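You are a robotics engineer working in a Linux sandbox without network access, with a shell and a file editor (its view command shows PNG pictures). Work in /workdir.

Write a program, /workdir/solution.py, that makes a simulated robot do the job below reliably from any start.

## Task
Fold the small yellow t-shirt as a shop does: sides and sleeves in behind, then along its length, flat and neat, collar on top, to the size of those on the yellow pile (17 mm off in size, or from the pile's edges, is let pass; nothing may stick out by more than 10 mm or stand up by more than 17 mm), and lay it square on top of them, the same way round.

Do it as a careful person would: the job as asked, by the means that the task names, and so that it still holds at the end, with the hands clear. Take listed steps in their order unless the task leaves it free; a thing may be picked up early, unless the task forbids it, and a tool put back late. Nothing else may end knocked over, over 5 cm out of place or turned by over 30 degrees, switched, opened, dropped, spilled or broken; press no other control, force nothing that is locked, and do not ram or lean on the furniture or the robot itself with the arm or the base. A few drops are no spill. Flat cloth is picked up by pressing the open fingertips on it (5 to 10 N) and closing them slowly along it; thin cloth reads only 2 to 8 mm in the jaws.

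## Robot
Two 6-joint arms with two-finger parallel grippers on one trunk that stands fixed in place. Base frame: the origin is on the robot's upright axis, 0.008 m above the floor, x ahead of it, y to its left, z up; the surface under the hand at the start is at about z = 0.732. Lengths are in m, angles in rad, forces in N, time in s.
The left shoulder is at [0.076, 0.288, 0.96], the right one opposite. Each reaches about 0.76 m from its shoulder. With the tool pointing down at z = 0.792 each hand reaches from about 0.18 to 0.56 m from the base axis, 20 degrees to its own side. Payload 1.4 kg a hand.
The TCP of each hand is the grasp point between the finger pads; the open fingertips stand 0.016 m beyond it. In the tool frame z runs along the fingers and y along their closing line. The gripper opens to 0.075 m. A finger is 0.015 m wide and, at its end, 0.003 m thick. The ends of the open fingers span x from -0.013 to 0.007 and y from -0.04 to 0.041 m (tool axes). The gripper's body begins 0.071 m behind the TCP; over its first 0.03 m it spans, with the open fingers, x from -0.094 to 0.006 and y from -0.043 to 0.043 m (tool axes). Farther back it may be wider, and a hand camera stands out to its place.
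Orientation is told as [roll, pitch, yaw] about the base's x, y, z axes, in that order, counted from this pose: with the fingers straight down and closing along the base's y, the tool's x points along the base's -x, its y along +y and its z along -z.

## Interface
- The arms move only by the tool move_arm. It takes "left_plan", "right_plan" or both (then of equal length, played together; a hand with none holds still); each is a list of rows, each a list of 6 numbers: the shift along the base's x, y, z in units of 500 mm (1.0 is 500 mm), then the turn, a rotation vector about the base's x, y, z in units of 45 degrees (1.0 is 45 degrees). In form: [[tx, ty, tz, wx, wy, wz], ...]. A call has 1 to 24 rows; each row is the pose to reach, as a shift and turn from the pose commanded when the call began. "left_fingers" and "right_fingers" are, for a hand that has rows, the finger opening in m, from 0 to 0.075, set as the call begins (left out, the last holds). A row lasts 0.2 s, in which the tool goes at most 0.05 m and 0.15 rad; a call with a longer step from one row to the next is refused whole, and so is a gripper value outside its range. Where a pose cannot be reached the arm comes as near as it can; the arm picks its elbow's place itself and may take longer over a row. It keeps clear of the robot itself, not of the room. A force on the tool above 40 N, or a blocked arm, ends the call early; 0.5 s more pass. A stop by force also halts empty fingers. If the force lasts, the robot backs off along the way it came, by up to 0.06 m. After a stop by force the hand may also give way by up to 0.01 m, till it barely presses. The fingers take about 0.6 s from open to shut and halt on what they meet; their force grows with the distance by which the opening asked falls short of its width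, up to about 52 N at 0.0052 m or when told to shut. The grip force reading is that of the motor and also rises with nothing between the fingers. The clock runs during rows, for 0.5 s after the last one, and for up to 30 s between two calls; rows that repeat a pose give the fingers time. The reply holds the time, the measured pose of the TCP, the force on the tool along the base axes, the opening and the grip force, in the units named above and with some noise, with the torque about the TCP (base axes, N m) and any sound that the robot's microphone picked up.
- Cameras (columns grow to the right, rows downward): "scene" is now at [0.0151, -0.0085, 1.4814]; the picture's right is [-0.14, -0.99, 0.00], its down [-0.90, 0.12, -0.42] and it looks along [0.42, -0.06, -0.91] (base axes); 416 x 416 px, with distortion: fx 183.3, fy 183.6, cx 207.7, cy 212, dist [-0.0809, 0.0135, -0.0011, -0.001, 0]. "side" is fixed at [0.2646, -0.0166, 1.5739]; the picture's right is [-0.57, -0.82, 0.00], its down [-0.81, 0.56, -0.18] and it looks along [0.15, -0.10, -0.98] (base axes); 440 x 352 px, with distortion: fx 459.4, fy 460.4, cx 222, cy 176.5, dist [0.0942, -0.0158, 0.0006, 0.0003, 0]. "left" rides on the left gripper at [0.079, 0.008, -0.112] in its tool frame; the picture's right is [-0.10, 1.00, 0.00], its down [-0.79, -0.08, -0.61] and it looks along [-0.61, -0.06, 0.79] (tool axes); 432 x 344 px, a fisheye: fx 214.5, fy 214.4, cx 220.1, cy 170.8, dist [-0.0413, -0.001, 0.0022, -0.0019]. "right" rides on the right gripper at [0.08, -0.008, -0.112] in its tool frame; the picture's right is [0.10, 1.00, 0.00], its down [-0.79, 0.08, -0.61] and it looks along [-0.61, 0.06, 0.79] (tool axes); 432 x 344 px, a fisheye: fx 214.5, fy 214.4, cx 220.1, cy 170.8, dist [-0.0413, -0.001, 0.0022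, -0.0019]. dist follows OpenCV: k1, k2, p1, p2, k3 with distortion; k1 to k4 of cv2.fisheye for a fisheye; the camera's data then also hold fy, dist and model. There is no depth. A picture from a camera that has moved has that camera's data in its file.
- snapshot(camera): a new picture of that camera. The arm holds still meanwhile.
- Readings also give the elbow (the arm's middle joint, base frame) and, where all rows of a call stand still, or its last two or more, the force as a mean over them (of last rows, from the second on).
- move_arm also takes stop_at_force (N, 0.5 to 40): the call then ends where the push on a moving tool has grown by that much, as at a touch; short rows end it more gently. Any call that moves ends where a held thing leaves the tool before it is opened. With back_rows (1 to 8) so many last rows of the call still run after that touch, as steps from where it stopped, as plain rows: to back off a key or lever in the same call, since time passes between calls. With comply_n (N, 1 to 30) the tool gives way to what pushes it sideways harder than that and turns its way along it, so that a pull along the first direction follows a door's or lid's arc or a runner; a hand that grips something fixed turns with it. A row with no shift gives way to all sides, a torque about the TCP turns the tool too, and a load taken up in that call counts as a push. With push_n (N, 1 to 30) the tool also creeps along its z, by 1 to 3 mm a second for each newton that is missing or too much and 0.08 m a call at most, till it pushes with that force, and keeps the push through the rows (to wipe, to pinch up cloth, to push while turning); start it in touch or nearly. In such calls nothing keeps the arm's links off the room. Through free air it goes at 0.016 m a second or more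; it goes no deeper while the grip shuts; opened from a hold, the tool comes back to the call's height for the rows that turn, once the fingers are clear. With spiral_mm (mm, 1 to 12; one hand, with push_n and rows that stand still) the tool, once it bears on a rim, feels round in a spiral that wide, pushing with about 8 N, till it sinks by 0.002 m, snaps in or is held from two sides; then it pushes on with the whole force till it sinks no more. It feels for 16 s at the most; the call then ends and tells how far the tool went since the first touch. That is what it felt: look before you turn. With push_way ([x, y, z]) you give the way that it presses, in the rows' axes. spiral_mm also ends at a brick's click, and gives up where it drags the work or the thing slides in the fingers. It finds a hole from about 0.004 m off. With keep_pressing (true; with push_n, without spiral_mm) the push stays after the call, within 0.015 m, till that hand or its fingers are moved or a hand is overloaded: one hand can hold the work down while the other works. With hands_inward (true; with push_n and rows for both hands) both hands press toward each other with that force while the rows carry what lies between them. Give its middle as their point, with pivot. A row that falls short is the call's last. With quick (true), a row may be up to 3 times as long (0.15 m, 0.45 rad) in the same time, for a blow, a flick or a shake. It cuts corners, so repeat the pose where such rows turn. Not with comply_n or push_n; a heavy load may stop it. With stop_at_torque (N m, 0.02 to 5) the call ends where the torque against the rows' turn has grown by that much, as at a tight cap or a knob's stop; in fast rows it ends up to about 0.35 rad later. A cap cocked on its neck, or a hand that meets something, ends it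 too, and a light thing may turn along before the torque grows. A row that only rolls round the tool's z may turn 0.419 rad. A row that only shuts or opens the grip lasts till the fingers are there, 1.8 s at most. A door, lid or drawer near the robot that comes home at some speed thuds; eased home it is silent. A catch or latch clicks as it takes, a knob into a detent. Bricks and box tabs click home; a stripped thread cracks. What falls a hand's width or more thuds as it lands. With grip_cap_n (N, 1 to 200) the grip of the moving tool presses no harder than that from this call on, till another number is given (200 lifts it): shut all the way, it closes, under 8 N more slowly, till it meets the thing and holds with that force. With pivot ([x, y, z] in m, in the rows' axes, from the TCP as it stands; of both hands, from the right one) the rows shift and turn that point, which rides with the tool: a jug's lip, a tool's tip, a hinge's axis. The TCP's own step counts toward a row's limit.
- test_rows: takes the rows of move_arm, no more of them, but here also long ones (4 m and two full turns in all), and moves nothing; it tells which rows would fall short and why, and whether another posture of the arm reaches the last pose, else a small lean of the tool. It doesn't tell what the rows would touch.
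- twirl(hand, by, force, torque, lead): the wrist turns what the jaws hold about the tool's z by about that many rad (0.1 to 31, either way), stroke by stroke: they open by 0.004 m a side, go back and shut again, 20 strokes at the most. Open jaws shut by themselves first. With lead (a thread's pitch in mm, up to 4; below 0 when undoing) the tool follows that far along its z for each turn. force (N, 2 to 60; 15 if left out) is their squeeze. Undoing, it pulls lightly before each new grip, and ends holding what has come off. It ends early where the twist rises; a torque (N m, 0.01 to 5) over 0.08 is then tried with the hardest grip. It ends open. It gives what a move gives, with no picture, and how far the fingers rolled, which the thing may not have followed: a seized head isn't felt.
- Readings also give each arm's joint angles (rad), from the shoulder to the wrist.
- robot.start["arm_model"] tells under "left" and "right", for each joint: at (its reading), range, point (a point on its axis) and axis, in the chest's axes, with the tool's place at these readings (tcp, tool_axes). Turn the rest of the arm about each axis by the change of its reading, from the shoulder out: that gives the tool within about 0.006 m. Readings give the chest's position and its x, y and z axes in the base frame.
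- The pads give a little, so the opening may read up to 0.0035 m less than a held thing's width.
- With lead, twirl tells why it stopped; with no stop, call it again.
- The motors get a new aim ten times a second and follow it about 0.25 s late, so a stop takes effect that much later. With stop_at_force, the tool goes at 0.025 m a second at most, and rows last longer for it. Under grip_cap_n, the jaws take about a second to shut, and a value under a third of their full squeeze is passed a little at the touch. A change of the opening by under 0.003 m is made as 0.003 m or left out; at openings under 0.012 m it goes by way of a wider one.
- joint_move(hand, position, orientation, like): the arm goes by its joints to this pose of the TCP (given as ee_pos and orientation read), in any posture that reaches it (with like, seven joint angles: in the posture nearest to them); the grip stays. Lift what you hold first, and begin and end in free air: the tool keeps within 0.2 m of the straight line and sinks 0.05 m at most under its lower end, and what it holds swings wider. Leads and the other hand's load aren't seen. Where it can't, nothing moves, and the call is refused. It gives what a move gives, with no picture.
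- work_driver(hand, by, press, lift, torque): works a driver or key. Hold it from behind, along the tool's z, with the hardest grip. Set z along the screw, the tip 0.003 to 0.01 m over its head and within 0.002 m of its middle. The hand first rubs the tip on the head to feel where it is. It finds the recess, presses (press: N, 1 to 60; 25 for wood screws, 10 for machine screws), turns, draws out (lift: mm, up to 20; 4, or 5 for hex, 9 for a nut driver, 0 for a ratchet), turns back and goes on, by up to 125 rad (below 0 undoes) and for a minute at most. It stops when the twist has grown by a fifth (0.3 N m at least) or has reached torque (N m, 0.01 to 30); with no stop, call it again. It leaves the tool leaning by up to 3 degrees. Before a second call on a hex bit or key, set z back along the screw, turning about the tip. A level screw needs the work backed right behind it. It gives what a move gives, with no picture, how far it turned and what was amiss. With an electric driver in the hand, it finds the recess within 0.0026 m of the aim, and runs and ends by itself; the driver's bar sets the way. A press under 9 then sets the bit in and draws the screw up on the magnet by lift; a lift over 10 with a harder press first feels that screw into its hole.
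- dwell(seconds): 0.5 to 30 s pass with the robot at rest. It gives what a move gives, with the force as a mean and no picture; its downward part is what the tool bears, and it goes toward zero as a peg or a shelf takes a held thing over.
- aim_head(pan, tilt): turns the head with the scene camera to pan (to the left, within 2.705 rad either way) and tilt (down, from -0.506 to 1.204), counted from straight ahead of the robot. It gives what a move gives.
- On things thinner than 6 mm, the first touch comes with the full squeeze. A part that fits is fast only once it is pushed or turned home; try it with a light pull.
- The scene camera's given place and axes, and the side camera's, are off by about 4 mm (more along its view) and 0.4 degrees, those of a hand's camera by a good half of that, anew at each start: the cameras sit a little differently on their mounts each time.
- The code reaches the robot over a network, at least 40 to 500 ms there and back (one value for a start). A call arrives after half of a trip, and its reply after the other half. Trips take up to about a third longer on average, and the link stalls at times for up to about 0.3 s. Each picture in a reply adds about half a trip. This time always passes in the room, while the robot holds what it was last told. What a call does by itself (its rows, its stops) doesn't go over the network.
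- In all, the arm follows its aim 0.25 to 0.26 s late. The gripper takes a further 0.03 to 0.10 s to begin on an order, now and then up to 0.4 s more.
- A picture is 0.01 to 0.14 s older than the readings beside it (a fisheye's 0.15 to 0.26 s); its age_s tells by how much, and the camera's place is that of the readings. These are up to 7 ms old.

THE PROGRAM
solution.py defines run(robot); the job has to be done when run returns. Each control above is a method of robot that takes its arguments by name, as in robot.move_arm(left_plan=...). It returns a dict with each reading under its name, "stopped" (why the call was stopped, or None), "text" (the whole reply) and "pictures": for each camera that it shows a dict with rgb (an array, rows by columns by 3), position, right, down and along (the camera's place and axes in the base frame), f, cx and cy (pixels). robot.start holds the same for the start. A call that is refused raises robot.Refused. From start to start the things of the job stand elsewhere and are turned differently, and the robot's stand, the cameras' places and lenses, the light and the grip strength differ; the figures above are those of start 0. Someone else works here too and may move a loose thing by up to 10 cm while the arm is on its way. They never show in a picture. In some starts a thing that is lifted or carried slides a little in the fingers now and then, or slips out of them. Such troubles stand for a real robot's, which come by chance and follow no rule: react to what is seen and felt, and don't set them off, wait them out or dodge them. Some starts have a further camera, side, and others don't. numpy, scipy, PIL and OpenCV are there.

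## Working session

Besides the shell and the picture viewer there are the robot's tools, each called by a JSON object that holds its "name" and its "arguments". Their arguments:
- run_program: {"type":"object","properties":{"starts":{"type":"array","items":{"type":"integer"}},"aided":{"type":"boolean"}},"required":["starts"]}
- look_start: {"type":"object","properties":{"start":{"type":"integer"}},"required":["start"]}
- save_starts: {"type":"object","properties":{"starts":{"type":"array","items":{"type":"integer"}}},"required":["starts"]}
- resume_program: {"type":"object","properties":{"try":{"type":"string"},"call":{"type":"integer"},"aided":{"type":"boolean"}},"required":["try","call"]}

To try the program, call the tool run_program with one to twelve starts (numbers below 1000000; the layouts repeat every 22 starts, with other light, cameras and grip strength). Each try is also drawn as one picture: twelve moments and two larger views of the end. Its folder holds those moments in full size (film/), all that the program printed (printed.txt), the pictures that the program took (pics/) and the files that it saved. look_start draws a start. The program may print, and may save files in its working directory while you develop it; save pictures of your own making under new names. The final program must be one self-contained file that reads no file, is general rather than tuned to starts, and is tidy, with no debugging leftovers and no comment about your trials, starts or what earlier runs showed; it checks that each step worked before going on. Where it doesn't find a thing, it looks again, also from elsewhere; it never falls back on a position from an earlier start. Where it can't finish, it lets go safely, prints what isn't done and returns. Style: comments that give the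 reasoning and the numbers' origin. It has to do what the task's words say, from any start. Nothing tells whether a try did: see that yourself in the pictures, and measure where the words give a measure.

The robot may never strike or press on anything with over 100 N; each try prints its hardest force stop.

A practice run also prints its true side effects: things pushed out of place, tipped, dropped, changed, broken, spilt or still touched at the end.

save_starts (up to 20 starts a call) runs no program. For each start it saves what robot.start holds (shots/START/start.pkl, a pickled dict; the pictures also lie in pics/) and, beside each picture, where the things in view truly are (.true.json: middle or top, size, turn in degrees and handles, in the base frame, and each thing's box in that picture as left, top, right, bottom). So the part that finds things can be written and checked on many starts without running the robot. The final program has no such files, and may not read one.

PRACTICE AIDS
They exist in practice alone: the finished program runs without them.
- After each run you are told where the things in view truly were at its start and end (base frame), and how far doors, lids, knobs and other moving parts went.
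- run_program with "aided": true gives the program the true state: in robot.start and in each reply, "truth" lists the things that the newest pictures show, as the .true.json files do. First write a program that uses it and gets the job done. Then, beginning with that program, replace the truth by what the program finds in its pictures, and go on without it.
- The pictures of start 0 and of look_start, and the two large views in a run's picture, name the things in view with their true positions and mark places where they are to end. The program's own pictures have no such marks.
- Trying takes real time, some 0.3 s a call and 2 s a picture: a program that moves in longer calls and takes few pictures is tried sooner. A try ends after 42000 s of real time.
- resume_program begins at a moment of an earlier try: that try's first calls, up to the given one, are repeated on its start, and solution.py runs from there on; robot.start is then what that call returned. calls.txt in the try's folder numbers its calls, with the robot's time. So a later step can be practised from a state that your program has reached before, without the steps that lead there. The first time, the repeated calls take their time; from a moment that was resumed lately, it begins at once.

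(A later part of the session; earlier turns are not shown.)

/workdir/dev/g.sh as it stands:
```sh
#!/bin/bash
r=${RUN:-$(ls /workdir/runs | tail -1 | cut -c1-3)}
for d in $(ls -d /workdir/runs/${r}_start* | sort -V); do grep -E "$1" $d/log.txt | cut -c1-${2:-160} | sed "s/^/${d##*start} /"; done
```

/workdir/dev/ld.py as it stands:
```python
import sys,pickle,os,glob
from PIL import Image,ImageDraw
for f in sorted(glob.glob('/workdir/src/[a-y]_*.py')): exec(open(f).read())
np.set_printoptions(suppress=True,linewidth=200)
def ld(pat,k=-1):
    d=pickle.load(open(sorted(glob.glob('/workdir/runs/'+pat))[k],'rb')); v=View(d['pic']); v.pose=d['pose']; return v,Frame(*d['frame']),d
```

```bash
cd /workdir && cat src/f_fold.py
```

```text
# ---------------------------------------------------------------------------
# Folding the sides in
# ---------------------------------------------------------------------------

# side is +1 for the left of the shirt's frame and -1 for its right. Places (u, v) are written for the left.
SLEEVE_SLANT = 0.55                 # how far the pattern's sleeve points from straight out toward the hem
CUFF = np.array([0.311, 0.245])     # held at this point of the cuff, shoulder and side are drawn equally taut
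CUFF_OPENING = 0.04
CUFF_END_HEADING = -0.5             # turned so, the cuff lies down without a twist
# The cuff goes to its mirror image across CREASE. The fold's roll and the pinch use up cloth, so the folded
# edge ends about 6 mm inside that line, at half the pile's width.
CREASE = 0.0955
# Below the sleeves the edge is to lie a little farther in, so that the upper half will hide it.
LOWER_EDGE = 0.084
HALF_OPEN = np.vstack([PATTERN[:13], STRIP[-2:]])       # with only the right side folded in


def cuff_point(depth):
    return CUFF + np.multiply.outer(depth, [np.sin(SLEEVE_SLANT), -np.cos(SLEEVE_SLANT)])


def sleeve_end(view, shirt, side):
    """How far in from the flat shirt's cuff the cloth ends, along the sleeve; None once that side is folded in."""
    depths = np.arange(0.15, -0.01, -0.002)
    u, v = cuff_point(depths).T
    bare = np.append(depths[view.classes(shirt.at(u, side * v, CLOTH_EDGE)) < 1], 0.0)[0]
    # Within two pixels of the cuff, the fitted pattern tells its place better than this one line does.
    return None if bare == depths[0] else bare * (bare > 0.01)


def sleeve_pose(rig, hand, shirt, side, place, height, share, give):
    """The pose that holds the cuff at a place, when this share of its way is done."""
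    heading = shirt.yaw + side * (SLEEVE_SLANT + (CUFF_END_HEADING - SLEEVE_SLANT) * share)
    # The hand slants forward for reach; over the cloth its camera has to stay higher than over the table.
    return {hand: rig.ease(hand, shirt.at(place[0], side * place[1], height),
                           (heading, 0.45 + 0.1 * share, side * 0.15 * share), give, 0.015 + 0.022 * share)}


def sleeve_hand(rig, shirt, side):
    """The hand that reaches both the cuff and the place where it is to lie."""
    def check(hand):
        if (distance(hand, shirt.at(0.32, side * 0.23)) > PRESS_REACH
                or distance(hand, shirt.at(0.34, -side * 0.035)) > CARRY_REACH):
            raise Trouble("a sleeve is out of reach")
        sleeve_pose(rig, hand, shirt, side, (0.32, 0.23), 0.008, 0, LEVEL)
        sleeve_pose(rig, hand, shirt, side, (0.335, -0.085), 0.016, 1, LOOSE)
        return hand

    return first_plan(check, by_nearness([0, side]))


def carry_cuff(rig, view, shirt, outline, side, depth):
    """Carry one cuff low over the back, which rolls that whole side over. Returns the shirt's frame."""
    def pose(*where):
        return sleeve_pose(rig, hand, shirt, side, *where)

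    # One fingertip comes down 4 mm beyond the cuff, so that the pinch takes both of the sleeve's layers.
    hand, grip = sleeve_hand(rig, shirt, side), cuff_point(depth + CUFF_OPENING / 2 - 0.004)
    touch = pinch(rig, view, pose(grip, 0.07, 0, FREE), pose(grip, 0.008, 0, LEVEL), pose(grip, 0.02, 0, LOOSE),
                  CUFF_OPENING)
    if touch is None:
        return shirt
    # The height of the touch corrects that of the carry; the second cuff has to clear the first.
    low = np.clip(touch[0], 0.0005, 0.0125) + (0.0115 if side < 0 else 0.0175)
    shirt = fit_outline(rig.look(), outline, shirt, CLOTH_EDGE)[0]      # closing the jaws draws the shirt along
    held = shirt.local(rig.tip(hand)[0])[:2] * [1, side]
    NOTE("pinched", side, hand[0], round(rig.gap(hand) * 1e3, 1), depth * 1e3, held * 1e3)
    arc = []
    for share in np.linspace(0.15, 1, 12):
        over = (1 - np.cos(np.pi * share)) / 2
        # A bow toward the hem keeps the side slack while it turns over; the pull at the end straightens it.
        end = held + [np.interp(over, [0, 0.35, 0.65, 0.9], [0, -0.02, -0.01, 0.016]), 2 * (CREASE - held[1]) * over]
        arc.append(pose(end, low + 0.04 * np.sin(np.pi * share), share, LOOSE))
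    if carry(rig, arc, step=0.045):
        for _ in range(2):
            edge = rig.look().trace(shirt, *[(0.02, side * 0.1), (0.25, side * 0.1)][::side], 0.005, 0.045)
            if len(edge) < 15:
                break
            hem, chest = side * np.polyval(fit_line(*edge.T), [0.02, 0.25]) - LOWER_EDGE
            NOTE("edge", np.array([hem, chest]) * 1e3)
            if max(hem, chest) < 0.003:
                break
            # Taking the cuff farther across draws the edge in at the chest; toward the collar, at the hem.
            across = np.clip(1.2 * chest - 0.15 * hem, 0.0, 0.015)
            end = end + [np.clip(0.6 * hem + 0.25 * across, 0.0, 0.015), -across]
            carry(rig, [pose(end, low, 1, FREE)])
        outward = np.array([np.sin(CUFF_END_HEADING), -np.cos(CUFF_END_HEADING)])
        release(rig, lambda way, up: pose(end + way * outward, low + up, 1, LOOSE), 0.04)
        rig.go(pose(end, low + 0.08, 1, FREE), step=0.03)
        rig.park()
    else:
        let_go(rig, [hand])
    return shirt


def fold_side(rig, shirt, side):
    """Fold one side in, the right one first, until the picture shows it done. Returns the shirt's frame."""
    def locate(view, span):
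        frame = search(view, shape, shirt, CLOTH_EDGE, span)
        frame, share = fit_outline(view, unfolded, frame, CLOTH_EDGE)
        NOTE("share", share * 100)
        if share < 0.2:
            raise Trouble("the shirt can't be made out")
        return frame, view

    def reach(place):
        for each in {side, 1}:
            sleeve_hand(rig, place, each)

    shape, unfolded = (PATTERN, PATTERN) if side < 0 else (HALF_OPEN, PATTERN[:13])
    for _ in range(TRIES):
        TAG("side" + "2" * (side > 0), shirt)
        shirt, view = look_for(rig, shirt.at(0.23, 0.0), locate)
        depth = sleeve_end(view, shirt, side)
        if depth is None:
            return shirt
        moved = bring_within_reach(rig, view, shirt, shape, reach, 0.0)
        if moved:
            shirt = moved
            continue
        # The edge that is folded already helps to follow the shirt, with the shape that it really has.
        folded = view.trace(shirt, (0.41, -0.09), (0.01, -0.09), CLOTH_EDGE)[::6]
        outline = np.vstack([unfolded, folded, folded[-1:] * [0, 1]]) if side > 0 else shape
        shirt = carry_cuff(rig, view, shirt, outline, side, depth)
        if sleeve_end(rig.look(), shirt, side) is None:
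            return shirt
    raise Trouble("a sleeve could not be folded in")


# ---------------------------------------------------------------------------
# Folding along the length
# ---------------------------------------------------------------------------

LENGTH = 0.228          # from the fold to the collar's points; drawing it onto the pile shortens it by 5 mm
LOWER_HALF = 0.169      # from the hem to the fold, which gives that length; the roll and the collar take the rest
SHOULDER_OPENING = 0.044
# The hands slant in from the sides, where there is room for them. Their heading goes from the first to the second
# of these: the arms need the one to reach the shoulders and the other to keep clear of their beam at the hem.
SHOULDER_HEADINGS = (0.9, 1.9)
# Where the shoulders are let go, from the hem's middle. Being drawn onto the pile will shift the upper half
# by a centimetre on the lower one, so it is laid off by that much the other way.
SHOULDER_GOAL = np.array([-0.023, -0.009])
HELD_UP = 0.07          # higher than this, the folded sleeves would drop out
ARCH = 0.05


def find_strip(view, guess, span):
    """The shirt with both sides folded in, in a frame that puts its neck where the pattern has it."""
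    strip = Piece(view, search(view, STRIP, guess, 0.008, span), 0.0, 0.445, 0.008)
    neck = strip.far[abs(strip.far[:, 1]) < 0.022, 0]
    if len(neck) < 3:
        raise Trouble("the collar can't be made out")
    strip = Piece(view, strip.frame.moved(np.median(neck) - NECK - 0.001, 0.0), 0.0, 0.445, 0.008)
    NOTE("strip", strip.widths * 1e3, *[SIDE[h] * 1e3 * np.interp([0.02, 0.12, 0.22, 0.32, 0.40], *strip.sides[h][::int(SIDE[h])].T) for h in HANDS])
    return strip


def find_hem(view, guess):
    """The frame of the strip's lower half, which lies flat while the shoulders are held up."""
    sides = [view.trace(guess, *[(0.015, side * 0.088), (0.2, side * 0.088)][::side], 0.008) for side in (1, -1)]
    frame = guess
    if min(map(len, sides)) > 20:
        slope, offset = np.mean([fit_line(*edge.T) for edge in sides], axis=0)
        frame = guess.moved(0.0, offset, np.arctan(slope))
    hem = view.trace(frame, (0.0, -0.07), (0.0, 0.07), 0.005)
    if len(hem) > 8:
        frame = frame.moved(np.median(hem[:, 0]), 0.0)
    NOTE("hem", list(map(len, sides)), len(hem), guess.local(frame.origin)[:2] * 1e3, np.degrees(frame.yaw - guess.yaw))
    return frame


def shoulder_poses(rig, middle, v, heights, share, give):
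    """Both hands' poses, v to either side of a frame's origin, when this share of their way is done."""
    heading = np.interp(share, (0.0, 0.5), SHOULDER_HEADINGS)
    return {hand: rig.ease(hand, middle.at(0.0, SIDE[hand] * v, height),
                           (middle.yaw - SIDE[hand] * heading, 0.65, 0.0), give)
            for hand, height in zip(HANDS, heights + np.zeros(2))}


def shoulder_arc(rig, start, goal, v, low):
    """From where the shoulders are held up, in a flat arch to where they are let go."""
    arc, (u, aside, _) = [], goal.local(start.origin)
    for share in np.linspace(0, 1, 12):
        over = (1 - np.cos(np.pi * share)) / 2
        askew = max(0.0, 1 - 2 * over)          # halfway, the hands are in line with the lower half
        middle = goal.moved(u * (1 - over), askew * aside, askew * (start.yaw - goal.yaw))
        height = HELD_UP * (1 - share) + low * share + ARCH * np.sin(np.pi * share)
        arc.append(shoulder_poses(rig, middle, v, height, 0.1 + 0.9 * over, FREE if share < 0.5 else LOOSE))
    return arc


def carry_shoulders(rig, strip):
    """Lay the upper half back over the lower one, which brings the front up.

    Returns the folded shirt's frame, or None if the strip still lies open.
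    """
    # The far fingertips come down on the shoulder seams, 2 cm in from the sides.
    frame, v = strip.frame, strip.widths[1] / 2 - 0.021
    seam = np.interp([v, -v], *strip.far[::-1, ::-1].T).clip(0.41, 0.436).mean()
    grip = frame.moved(seam - SHOULDER_OPENING / 2 * np.sin(SHOULDER_HEADINGS[0]), 0.0)
    touch = pinch(rig, strip.view, shoulder_poses(rig, grip, v + 0.02, 0.07, 0, FREE),
                  shoulder_poses(rig, grip, v, 0.012, 0, LEVEL), shoulder_poses(rig, grip, v, 0.025, 0.05, LOOSE),
                  SHOULDER_OPENING)
    if touch is None:
        return None
    low = 0.023 + touch.clip(0.003, 0.011)
    # A pull straightens the strip, and brings its hem onto the table, into sight and away from the beam.
    us = np.arange(-0.05, 0.12, 0.005)
    beside = frame.at(us[:, None], [-0.11, 0.11])
    hidden = ((strip.view.classes(beside) == 0) | (beside[..., 0] < BEAM_HALF[0] + 0.075)).any(1)
    pull = np.clip(max(us[hidden], default=-0.1) + 0.03, 0.01, 0.08)
    NOTE("shoulders", seam * 1e3, "pull", pull * 1e3, frame.origin[:2] * 1e3)
    pull, lift = first_plan(lambda way: (way, [
        shoulder_poses(rig, grip.moved(way * s, 0.0), v, HELD_UP * (0.4 + 0.6 * s), 0.1 * s, FREE)
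        for s in (0.3, 0.6, 1.0)]), pull - np.array([0.0, 0.01, 0.02]))
    # Lifting also draws the hem along, by 0.4 of the height.
    held, frame, slack = grip.moved(pull, 0.0), frame.moved(pull + 0.4 * HELD_UP, 0.0), 0.0
    while carry(rig, lift, step=0.04):
        frame = find_hem(rig.look(), frame)
        goal = frame.moved(*SHOULDER_GOAL).moved(slack, 0.0)
        arc = shoulder_arc(rig, held, goal, v, low)
        if not carry(rig, arc[1:], **SWIFT):
            done = rig.progress(arc)
            if done < 9 and any(holding(rig, [hand]) for hand in HANDS):
                rig.follow(arc[done::-1])       # the hand that still holds takes the upper half back
                break
            rig.follow(arc[done:])
        TAG("cend", frame.moved(0.305, 0, np.pi))
        fold = rig.look().trace(frame, (LOWER_HALF, 0.06), (LOWER_HALF, -0.06), 0.02, 0.06)[:, 0]
        excess = LOWER_HALF - np.median(fold) if len(fold) > 8 else 0.0
        NOTE("fold", len(fold), excess * 1e3, HEM(frame))
        if excess > 0.012 and not slack and holding(rig, HANDS):
            print("The upper half came out too long; laying it over again.")
            lift, slack = arc[-2::-1], 2 * excess
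            continue
        outward = np.array([-np.sin(SHOULDER_HEADINGS[1]), -np.cos(SHOULDER_HEADINGS[1])])
        release(rig, lambda way, up: shoulder_poses(rig, goal.moved(way * outward[0], 0.0), v + way * outward[1],
                                                    low + up, 1, LOOSE), 0.03)
        rig.go(shoulder_poses(rig, goal.moved(0.04, 0.0), v + 0.03, 0.13, 1, FREE), step=0.03)
        rig.park()
        return frame.moved(LOWER_HALF - LENGTH / 2, 0.0, np.pi)
    rig.go(shoulder_poses(rig, held, v, low, 0.1, FREE))
    let_go(rig, HANDS)
    return None


def fold_length(rig, frame):
    def reach(place):
        if max(distance(hand, place.at(0.422, 0.07 * SIDE[hand])) for hand in HANDS) > PRESS_REACH:
            raise Trouble("a shoulder is out of reach")
        if place.origin[0] < BEAM_HALF[0] + 0.013:
            raise Trouble("the hem lies under the arms' beam")
        shoulder_poses(rig, place.moved(0.422, 0.0), 0.07, 0.012, 0, LEVEL)

    for _ in range(TRIES):
        TAG("strip", frame)
        strip = look_for(rig, frame.at(0.23, 0.0), lambda view, span: find_strip(view, frame, span))
        TAG("len", strip.frame)
        frame = bring_within_reach(rig, strip.view, strip.frame, STRIP, reach, 0.02)
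        if frame is None:
            frame, packet = strip.frame, carry_shoulders(rig, strip)
            if packet:
                return packet
    raise Trouble("the shoulders could not be laid over")
```

```bash
cd /workdir && cat dev/land.py dev/pm.py dev/sum.sh dev/dr.py dev/last.sh; cat runs/049*/printed.txt | cut -c1-200
```

```text
"""truth before and after the drag, in the frame of the pile's true top shirt: fold corners' u (left,right), v of corners (fold-left, collar-left | fold-right, collar-right)"""
exec(open('/workdir/dev/ld.py').read())
import re
r=os.environ.get('RUN') or sorted(os.listdir('/workdir/runs'))[-1][:3]
def tr(f): return pickle.load(open(f,'rb'))['truth'] or []
def top(T):
    p=sorted([t for t in T if t['name'].startswith('folded')],key=lambda t:-t['centre'][2])
    return Frame(p[0]['centre'][0],p[0]['centre'][1],p[0]['foot_top_z'][1],wrap(np.radians(p[0]['yaw']+90))) if p else None
def show(T,P,z0):
    t=[t for t in T if 'own_corners' in t][0]; c=P.local(np.array(t['corners']))*1e3; m=c.mean(0)
    c=np.array([c[np.argmax((c-m)[:,:2]@d)] for d in([-1,1],[-1,-1],[1,-1],[1,1])])
    a=np.degrees(np.arctan2(c[1,0]-c[0,0],c[0,1]-c[1,1]))
    return 'fold u %4.0f %4.0f (%4.1f°) L %3.0f %3.0f R %4.0f %4.0f neck %3.0f %3.0f hem %3.0f %3.0f top %2.0f'%(c[0,0],c[1,0],a,c[0,1],c[3,1],c[1,1],c[2,1],*P.local(np.array(t['neck']))[:2]*1e3,*P.local(np.array(t['own_corners'][:2]))[:,0]*1e3,(t['top_z']-z0)*1e3)
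for d in sorted(glob.glob(f'/workdir/runs/{r}_start*'),key=lambda s:int(s.split('start')[1])):
    a=sorted(glob.glob(d+'/v*t_packet.pkl')); b=sorted(glob.glob(d+'/v*_laid.pkl')); s=d.split('start')[1]
    if not b: print(s,'-'); continue
    P0,P=top(tr(a[-1])) or top(tr(b[-1])),top(tr(b[-1]))
    if P is None: P=P0
    g=(re.findall(r'drag .* gap=(\S+)',open(d+'/log.txt').read()) or '-')[0]
    if len(sys.argv)>1: print('%4s'%s,show(tr(a[-1]),P0,P0.origin[2]-0.044))
    print('%4s'%s,show(tr(b[-1]),P,P.origin[2]),'gap',g,'pile',(P0.local(P.origin)[:2]*1e3).round().astype(int),round(np.degrees(P.yaw-P0.yaw)))
"""how far the pile's top shirt has moved at each look of the drag"""
exec(open('/workdir/dev/ld.py').read())
r=os.environ.get('RUN') or sorted(os.listdir('/workdir/runs'))[-1][:3]
for d in sorted(glob.glob(f'/workdir/runs/{r}_start*'),key=lambda s:int(s.split('start')[1])):
    out=[]; p0=None
    for f in sorted(glob.glob(d+'/v*e_pile.pkl')+glob.glob(d+'/v*e_packet.pkl')+glob.glob(d+'/v*t_drag.pkl')+glob.glob(d+'/v*e_laid.pkl')):
        p=sorted([t for t in pickle.load(open(f,'rb'))['truth'] or [] if t['name'].startswith('folded')],key=lambda t:-t['centre'][2])
        if len(p)<2: out.append('-'); continue
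        c=np.array(p[0]['centre']); p0=c if p0 is None else p0
        if 'pile' not in f: out.append('%.0f'%(np.linalg.norm(c-p0)*1e3))
    print(d.split('start')[1]+':',*out,end=' | ')
print()
#!/bin/bash
/workdir/dev/g.sh "RES ($1)" ${2:-130} | sed 's/RES //' | awk '{s=$1; $1=""; a[s]=a[s] $0 ";"} END{for(k in a) print k, a[k]}' | sed 's/pinched/P/g; s/edge/e/g; s/SAY A pinch missed; looking again./MISS/g; s/gap/g/g' | sort -n
"""dr.py starts... : the drag's views from above in the pile's frame"""
exec(open('/workdir/dev/ld.py').read())
r=os.environ.get('RUN') or sorted(os.listdir('/workdir/runs'))[-1][:3]
rows=[]; N=int(os.environ.get('W',250))
for s in sys.argv[1:]:
    fs=sorted(glob.glob(f'/workdir/runs/{r}_start{s}/v*t_packet.pkl'))[-1:]+sorted(glob.glob(f'/workdir/runs/{r}_start{s}/v*_drag.pkl')+glob.glob(f'/workdir/runs/{r}_start{s}/v*t_laid.pkl'))
    P=ld(fs[-1].split('runs/')[1])[1].moved(0.22,0); row=[]
    for f in fs:
        v,F,d=ld(f.split('runs/')[1]); q=0.42/N; far='packet' in f
        g=0.27-np.arange(N)*q+0.15*far
        uv=v.project(P.at(g[:,None],g,-0.025 if far else 0.02)).astype(np.float32); a=cv2.remap(d['pic']['rgb'],uv[...,0],uv[...,1],2); a=(a*(210/np.percentile(a[...,0],90))).clip(0,255).astype(np.uint8)
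        cv2.polylines(a,[np.int32((g[0]-FOLDED[:,::-1])/q)],True,(0,0,255)); cv2.putText(a,f.split('start')[1][:-4],(3,10),0,0.35,(255,0,255))
        cv2.circle(a,tuple(np.int32((g[0]-P.local(d['tips']['right'][0])[1::-1])/q).tolist()),2,(255,0,0),-1); row.append(a)
    if os.environ.get('RAW'): row.append(cv2.resize(pickle.load(open(fs[2],'rb'))['pic']['rgb'],(N*432//344,N)))
    rows.append(np.hstack(row))
w=max(a.shape[1] for a in rows); Image.fromarray(np.vstack([np.pad(a,((0,0),(0,w-a.shape[1]),(0,0))) for a in rows])).save('/tmp/a.png')
#!/bin/bash
# last.sh PATTERN [N] : of the newest run, each start's last (or Nth) view matching PATTERN
r=${RUN:-$(ls /workdir/runs | tail -1 | cut -c1-3)}
for d in $(ls -d /workdir/runs/${r}_start* | sort -V); do if [ -z "$2" ]; then ls $d/v*$1*.pkl 2>/dev/null | tail -1; else ls $d/v*$1*.pkl 2>/dev/null | sed -n "$2p"; fi; done
```

```bash
cd /workdir && for r in 044 046 047; do echo RUN $r; RUN=$r dev/sum.sh 'at |goal' 200 | cut -c1-330;  RUN=$r python3 dev/pm.py | cut -c1-600; done; cat runs/049*/log.txt | grep RES | cut -c1-100
```

```text
RUN 044
0  goal 14.3 [-327 231] -168 201; goal 14.3 [-81 127] -4.2 145; goal 14.3 [3 6] 1.9 45; at [94 23] 13.3; at [70 7] 14.0; at [43 0] 6.6; at [13 1] -0.5; at [0 1] 0.1;
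1  goal 22.9 [-338 185] 170 129; goal 22.9 [-143 143] 3.2 116; goal 22.9 [5 -3] 1.0 42; at [88 51] 24.5; at [60 38] 36; at [43 14] 37; at [20 1] 20.4; at [-1 6] 1.5; at [-3 8] 0.4;
3  goal 14.3 [-95 199] 159 215; goal 14.3 [4 8] 5.3 47; at [98 27] 15.4; at [71 16] 17.4; at [45 5] 15.3; at [16 2] 8.9; at [-2 7] 1.3;
4  goal 14.3 [-126 267] 166 277; goal 14.3 [11 0] 4.1 46; at [111 9] 8.8; at [84 -1] 3.6; at [53 -4] -1.6; at [23 1] -4.8; at [12 5] 2.6; at [1 2] -0.5;
6  goal 14.3 [-225 223] 150 196; goal 14.3 [-84 157] 6.6 161; goal 14.3 [16 -2] 2.3 49; at [98 36] 15.3; at [72 21] 22.6; at [47 11] 20.3; at [20 -1] 16.2; at [-2 7] 2.2; at [-4 7] -0.2;
7  goal 14.3 [10 140] 132 180; goal 14.3 [6 1] 7.8 43; goal 14.3 [1 1] 2.5 39; at [99 42] 18.6; at [73 35] 28.2; at [49 20] 31; at [25 2] 28.5; at [7 0] 3.0; at [0 -1] -0.2;
8  goal 14.3 [-95 246] 160 262; goal 14.3 [-1 0] 4.2 38; at [98 15] 11.3; at [72 -1] 7.0; at [42 -3] -1.9; at [14 0] -5.5; at [-2 2] 0.5;
10  goal 14.3 [-167 172] 159 172; goal 14.3 [-19 124] 6.1 146; goal 14.3 [12 2] 1.0 48; at [100 15] 10.6; at [74 0] 7.5; at [45 -3] -0.4; at [18 -1] -4.5; at [-1 0] 0.4;
12  goal 14.3 [-63 284] 159 305; goal 14.3 [8 -1] 7.9 42; goal 14.3 [0 1] 1.8 39; at [101 24] 12.8; at [75 11] 14.0; at [48 3] 9.9; at [19 0] 5.4; at [0 -2] -0.6;
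13  goal 25.8 [-406 372] 177 316; goal 25.8 [-93 163] 3.1 148; goal 25.8 [8 0] 1.4 48; at [95 38] 22.3; at [72 20] 23.6; at [49 6] 18.2; at [19 2] 10.0; at [-1 0] -0.7;
14  goal 14.3 [-215 308] 155 287; goal 14.3 [-84 196] 8.5 197; goal 14.3 [14 -3] 1.6 47; at [101 12] 8.8; at [73 3] 6.7; at [45 -3] 2.0; at [16 13] -0.6; at [-1 17] 1.1;
19  goal 14.3 [-394 274] -165 257; goal 14.3 [-186 183] -3.3 172; goal 14.3 [5 1] -0.3 43; at [96 16] 11.0; at [71 0] 8.4; at [42 -3] -0.7; at [13 1] -3.7; at [1 3] 0.6;
0: 0 0 0 0 0 0 0 0 | 1: - - 0 0 0 0 0 0 0 - | 3: 0 0 0 0 0 0 0 0 | 4: 0 0 1 1 1 1 1 1 1 | 6: - - 0 0 0 0 0 0 0 - | 7: - - 0 0 0 0 0 0 0 - | 8: 0 0 0 0 1 1 1 1 | 10: - - 0 0 0 0 0 0 - | 12: 0 0 0 0 0 0 0 0 | 13: 0 0 0 0 0 0 0 0 | 14: - - 0 0 0 18 18 18 - | 19: 0 0 0 0 1 1 1 1 | 
RUN 046
1  goal 22.9 [-318 143] 173 92; goal 22.9 [-197 139] 11.4 86; goal 22.9 [1 -4] -3.0 42; at [96 62] 26.7; at [67 52] 40; at [49 27] 43; at [32 7] 37; at [10 -6] 8.2; at [-2 -7] -0.4;
2  goal 20.1 [-216 286] 168 257; goal 20.1 [17 -7] 4.6 46; at [102 13] 11.3; at [77 -4] 5.0; at [46 -3] -3.9; at [18 -1] -4.6; at [0 -1] 0.2;
4  goal 20.1 [-92 271] 160 284; goal 20.1 [0 4] 3.1 43; at [103 33] 17.1; at [78 17] 18.9; at [52 3] 13.5; at [22 -1] 4.0; at [12 -2] -2.3; at [-1 3] 1.1;
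7  goal 20.1 [25 120] 122 165; goal 20.1 [6 -3] 8.4 42; goal 20.1 [0 1] 1.9 41; at [103 26] 16.5; at [78 9] 13.7; at [51 0] 6.5; at [21 2] 0.6; at [11 3] 3.6; at [0 1] -0.5;
9  goal 20.1 [-193 259] 162 239; goal 20.1 [11 0] 2.0 48; at [101 25] 15.2; at [76 6] 13.0; at [49 -1] 4.6; at [21 -1] -1.6; at [11 0] -1.6; at [-1 1] 0.3;
11  goal 20.1 [-40 187] 155 220; goal 20.1 [0 -1] 6.3 40; at [104 24] 15.8; at [79 6] 11.9; at [50 2] 4.9; at [20 0] 2.6; at [12 -1] -0.6; at [0 0] 0.4;
16  goal 20.1 [-151 247] 152 234; goal 20.1 [-3 1] 4.3 39; at [97 41] 20.5; at [72 23] 24.9; at [48 7] 20.7; at [22 -1] 11.3; at [11 -1] -0.9; at [2 2] 0.8;
17  goal 20.1 [-226 260] 160 228; goal 20.1 [-94 174] 5.1 168; goal 20.1 [7 2] 1.1 46; at [99 50] 22.2; at [69 30] 28.9; at [47 13] 27.7; at [27 -1] 19.2; at [10 1] -1.0; at [0 3] 0.5;
20  goal 20.1 [-200 197] 154 174; goal 20.1 [-27 121] 7.2 139; goal 20.1 [12 2] 2.3 50; at [95 47] 21.2; at [68 30] 29.7; at [45 10] 27.9; at [22 3] 16.6; at [11 1] 4.6; at [0 6] 1.1;
21  goal 20.1 [-127 312] 151 304; goal 20.1 [-1 6] 5.6 43; at [100 37] 19.9; at [76 19] 21.3; at [52 4] 15.6; at [23 2] 6.0; at [12 0] 2.4; at [0 1] 0.3;
1: - - 0 0 0 0 0 0 0 - | 2: 0 0 0 0 0 0 0 0 | 4: 0 0 1 1 1 1 1 1 1 | 7: - - 0 0 0 0 0 0 0 - | 9: 0 0 0 0 0 0 0 0 0 | 11: 0 0 0 0 1 1 1 1 1 | 16: 0 0 0 0 0 0 0 0 0 | 17: - - 0 0 0 0 0 0 0 - | 20: - - 0 0 0 0 0 0 0 - | 21: 0 0 0 0 0 0 0 0 0 | 
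RUN 047
0  goal 20.1 [-305 286] -170 237; goal 20.1 [-64 143] -3.3 155; goal 20.1 [2 1] 0.8 42; at [102 18] 13.8; at [77 3] 9.3; at [48 0] 2.3; at [20 -1] -0.4; at [-1 -1] -0.1;
1  goal 22.9 [-350 134] 176 79; goal 22.9 [-147 115] 5.8 85; goal 22.9 [0 -8] -0.6 34; at [94 58] 24.7; at [66 46] 37; at [48 23] 40; at [29 3] 32; at [10 -5] 3.4; at [0 -4] 0.4;
3  goal 20.1 [-62 224] 152 243; goal 20.1 [8 -8] 7.5 37; goal 20.1 [2 -3] 2.6 38; at [104 20] 13.7; at [79 3] 10.0; at [49 -3] 1.6; at [21 0] -5.1; at [12 6] 0.8; at [-1 5] -0.1;
4  goal 20.1 [-91 255] 160 268; goal 20.1 [13 1] 4.5 49; at [103 41] 18.9; at [78 28] 24.6; at [54 12] 22.5; at [26 -2] 15.6; at [9 -7] -3.6; at [2 -2] 1.1;
5  goal 20.1 [-36 267] 136 274; goal 20.1 [4 2] 4.7 43; at [104 18] 13.6; at [78 6] 9.7; at [52 -8] 2.7; at [24 4] -10.2; at [9 9] 8.8; at [1 3] -1.6; at [-2 7] 1.0;
6  goal 20.1 [-212 202] 138 154; goal 20.1 [-31 114] 9.2 127; goal 20.1 [17 -4] 0.0 48; at [96 41] 18.1; at [74 17] 23.5; at [49 8] 15.7; at [21 6] 14.6; at [13 6] 10.7; at [-2 14] 2.1; at [-4 14] 0.0;
10  goal 20.1 [-153 169] 152 159; goal 20.1 [11 -7] 6.7 41; at [103 18] 13.1; at [78 6] 9.5; at [47 0] 4.4; at [19 -2] -0.5; at [0 -2] 0.1;
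12  goal 20.1 [-50 274] 148 288; goal 20.1 [6 0] 5.7 44; at [105 39] 19.2; at [80 19] 21.0; at [54 3] 14.4; at [22 1] 5.1; at [12 1] 2.0; at [0 3] 0.5;
13  goal 28.6 [-385 397] 174 327; goal 28.6 [-82 173] 3.8 155; goal 25.8 [0 6] 4.5 45; at [100 37] 21.8; at [77 21] 22.3; at [53 5] 17.0; at [25 -2] 7.2; at [12 -5] -3.8; at [-1 -1] 1.0;
14  goal 20.1 [-169 321] 153 298; goal 20.1 [-5 155] 3.9 179; goal 20.1 [14 -2] 0.8 48; at [102 41] 18.8; at [82 18] 22.1; at [53 3] 12.7; at [23 7] 5.7; at [11 11] 13.1; at [-1 14] 0.9;
15  goal 20.1 [-405 415] -174 380; goal 20.1 [-182 253] -9.5 229; goal 20.1 [11 2] 2.9 48; at [95 57] 21.7; at [69 45] 36; at [50 25] 39; at [32 2] 33; at [10 -12] 1.1; at [0 -11] 0.2;
18  goal 20.1 [-34 211] 143 230; goal 20.1 [-1 0] 3.9 38; at [102 35] 17.2; at [80 15] 19.1; at [52 -1] 10.7; at [19 -1] -1.9; at [2 0] 0.4;
0: 0 0 0 0 1 1 1 1 | 1: - - 0 0 0 0 0 0 0 - | 3: 0 0 1 1 1 1 1 1 1 | 4: 0 0 1 1 1 1 1 1 1 | 5: 0 0 0 0 16 16 16 16 16 16 | 6: - - 0 0 0 0 0 0 0 0 - | 10: - - 0 0 0 0 0 0 - | 12: 0 0 0 0 0 0 0 0 0 | 13: 0 0 0 0 0 0 0 0 0 | 14: - - 0 0 0 0 0 0 0 - | 15: 0 0 0 0 0 0 0 0 0 | 18: 0 0 0 0 0 0 0 0 | 
RES pat 82 68 0 0 0.0 z 12.5 top 36
RES pat 88 68 0 0 0.0 z 14.3 top 36
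RES pat 66 43 0 0 50 z 13.8 top 36
RES pat 82 43 0 0.5 50 z 12.7 top 35
RES pat 88 43 0 0.5 50 z 11.8 top 35
RES pat 74 43 0 0 50 z 13.3 top 35
RES pat 82 43 0 0 50 z 12.9 top 35
RES pat 85 43 0 0 50 z 14.5 top 35
RES pat 79 43 0 0 50 z 14.1 top 35
RES pat 88 43 0 0 50 z 13.0 top 35
RES pat 82 48 0 0 50 z 13.6 top 35
RES pat 82 38 0 0 50 z 13.9 top 35
```

```bash
cd /workdir && for r in 044 046 047; do echo RUN $r; RUN=$r python3 dev/land.py | cut -c1-200; done
```

```text
RUN 044
   0 fold u -106 -102 ( 1.4°) L  84  99 R  -73  -76 neck 105  11 hem  88  75 top 33 gap 6.5 pile [0 0] 0
   1 fold u -105 -107 (-0.6°) L  91  90 R  -69  -85 neck  98   6 hem  86  77 top 38 gap 6.4 pile [0 0] 0
   3 fold u -101  -98 ( 1.0°) L  92  94 R  -76  -86 neck 100   5 hem  86  81 top 35 gap 7.6 pile [0 0] 0
   4 fold u -105 -105 (-0.1°) L  98  96 R  -82  -78 neck 106   6 hem  71  64 top 37 gap 5.9 pile [-1 -1] 0
   6 fold u -116 -112 ( 1.3°) L  79  90 R  -80 -101 neck  90  -8 hem  83  68 top 33 gap 6.2 pile [0 0] 0
   7 fold u -108 -106 ( 0.9°) L  84  94 R  -76  -86 neck 105   8 hem  76  67 top 40 gap 7.0 pile [0 0] 0
   8 fold u -102 -102 ( 0.2°) L  87  94 R  -76  -79 neck 103  -0 hem  81  73 top 37 gap 6.7 pile [-1  0] 0
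  10 fold u -116 -100 ( 5.5°) L  82 101 R  -77  -82 neck  98  -0 hem  75  74 top 33 gap 7.3 pile [0 0] 0
  12 fold u -109 -103 ( 1.8°) L  96 101 R  -86  -86 neck 103   3 hem  72  75 top 31 gap 6.2 pile [0 0] 0
  13 fold u  -97 -112 (-4.9°) L 100  84 R  -72  -97 neck  98 -10 hem  86  68 top 34 gap 7.0 pile [0 0] 0
  14 fold u -111 -108 ( 1.2°) L  98 100 R  -72  -83 neck  95   7 hem  69  72 top 31 gap 4.4 pile [0 0] 0
  19 fold u -107 -101 ( 2.3°) L  90 105 R  -70  -75 neck 100  11 hem  79  72 top 35 gap 8.4 pile [ 1 -1] 0
RUN 046
   1 fold u  -98 -103 (-1.8°) L  78  89 R  -84  -93 neck 106 -10 hem  89  80 top 36 gap 7.7 pile [0 0] 0
   2 fold u -103 -107 (-1.4°) L  87  80 R  -74  -85 neck 103  -3 hem  85  80 top 36 gap 6.6 pile [0 0] 0
   4 fold u -113 -100 ( 4.4°) L  90 106 R  -89  -89 neck 100   6 hem  74  74 top 32 gap 6.3 pile [ 0 -1] 0
   7 fold u -105 -103 ( 0.7°) L  83  84 R  -78  -92 neck  98   1 hem  87  82 top 39 gap 6.4 pile [0 0] 0
   9 fold u  -93 -105 (-4.2°) L  92  96 R  -78 -101 neck  98  -8 hem  87  77 top 34 gap 6.4 pile [0 0] 0
  11 fold u -101 -100 ( 0.6°) L  81  86 R  -83  -93 neck 104  -5 hem  86  75 top 38 gap 7.0 pile [-1  0] 0
  16 fold u -104  -97 ( 2.3°) L  90 100 R  -81  -90 neck 105  -2 hem  81  76 top 32 gap 5.5 pile [0 0] 0
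  17 fold u  -98 -106 (-2.7°) L  91  87 R  -77  -82 neck 104  -4 hem  76  79 top 32 gap 7.4 pile [0 0] 0
  20 fold u -110 -101 ( 3.0°) L  80  89 R  -84  -94 neck 102  -4 hem  81  75 top 32 gap 6.6 pile [0 0] 0
  21 fold u -109 -104 ( 1.9°) L  84  96 R  -75  -80 neck 101   6 hem  78  72 top 31 gap 6.9 pile [0 0] 0
RUN 047
   0 fold u  -96 -109 (-4.5°) L  81  76 R  -79  -95 neck 105 -14 hem  85  76 top 34 gap 7.2 pile [-1  0] 0
   1 fold u  -99 -104 (-1.8°) L  80  89 R  -78  -91 neck 111  -5 hem  86  74 top 30 gap 7.3 pile [0 0] 0
   3 fold u -108 -109 (-0.5°) L  87  85 R  -76  -80 neck 105   2 hem  71  66 top 31 gap 5.9 pile [-1 -1] 0
   4 fold u -111  -97 ( 4.3°) L  81 102 R  -99  -86 neck 111   1 hem  68  66 top 32 gap 5.8 pile [ 0 -1] 0
   5 fold u -100  -88 ( 4.1°) L  80 112 R  -80  -71 neck 111  20 hem  96  85 top 33 gap 6.3 pile [-14  -8] -6
   6 fold u -112 -119 (-2.6°) L  82 100 R  -72  -91 neck  93   6 hem  81  59 top 36 gap 6.2 pile [0 0] 0
  10 fold u -106 -102 ( 1.3°) L  80  93 R  -82 -100 neck 107 -12 hem  66  72 top 34 gap 6.7 pile [0 0] 0
  12 fold u  -87 -151 (-29.6°) L  80  83 R  -33  -95 neck -82   5 hem  18   9 top 69 gap 6.2 pile [0 0] 0
  13 fold u -106 -101 ( 1.8°) L  91  99 R  -85  -85 neck 102   6 hem  83  72 top 33 gap 5.0 pile [0 0] 0
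  14 fold u -115 -113 ( 0.6°) L  82  93 R  -79  -89 neck  97   7 hem  61  60 top 34 gap 6.8 pile [0 0] 0
  15 fold u -107 -104 ( 1.0°) L  68  90 R  -99 -103 neck 117 -13 hem  73  56 top 32 gap 7.6 pile [0 0] 0
  18 fold u -115 -105 ( 3.4°) L  84  87 R  -85  -80 neck 110   6 hem  73  66 top 31 gap 6.0 pile [0 0] 0
```

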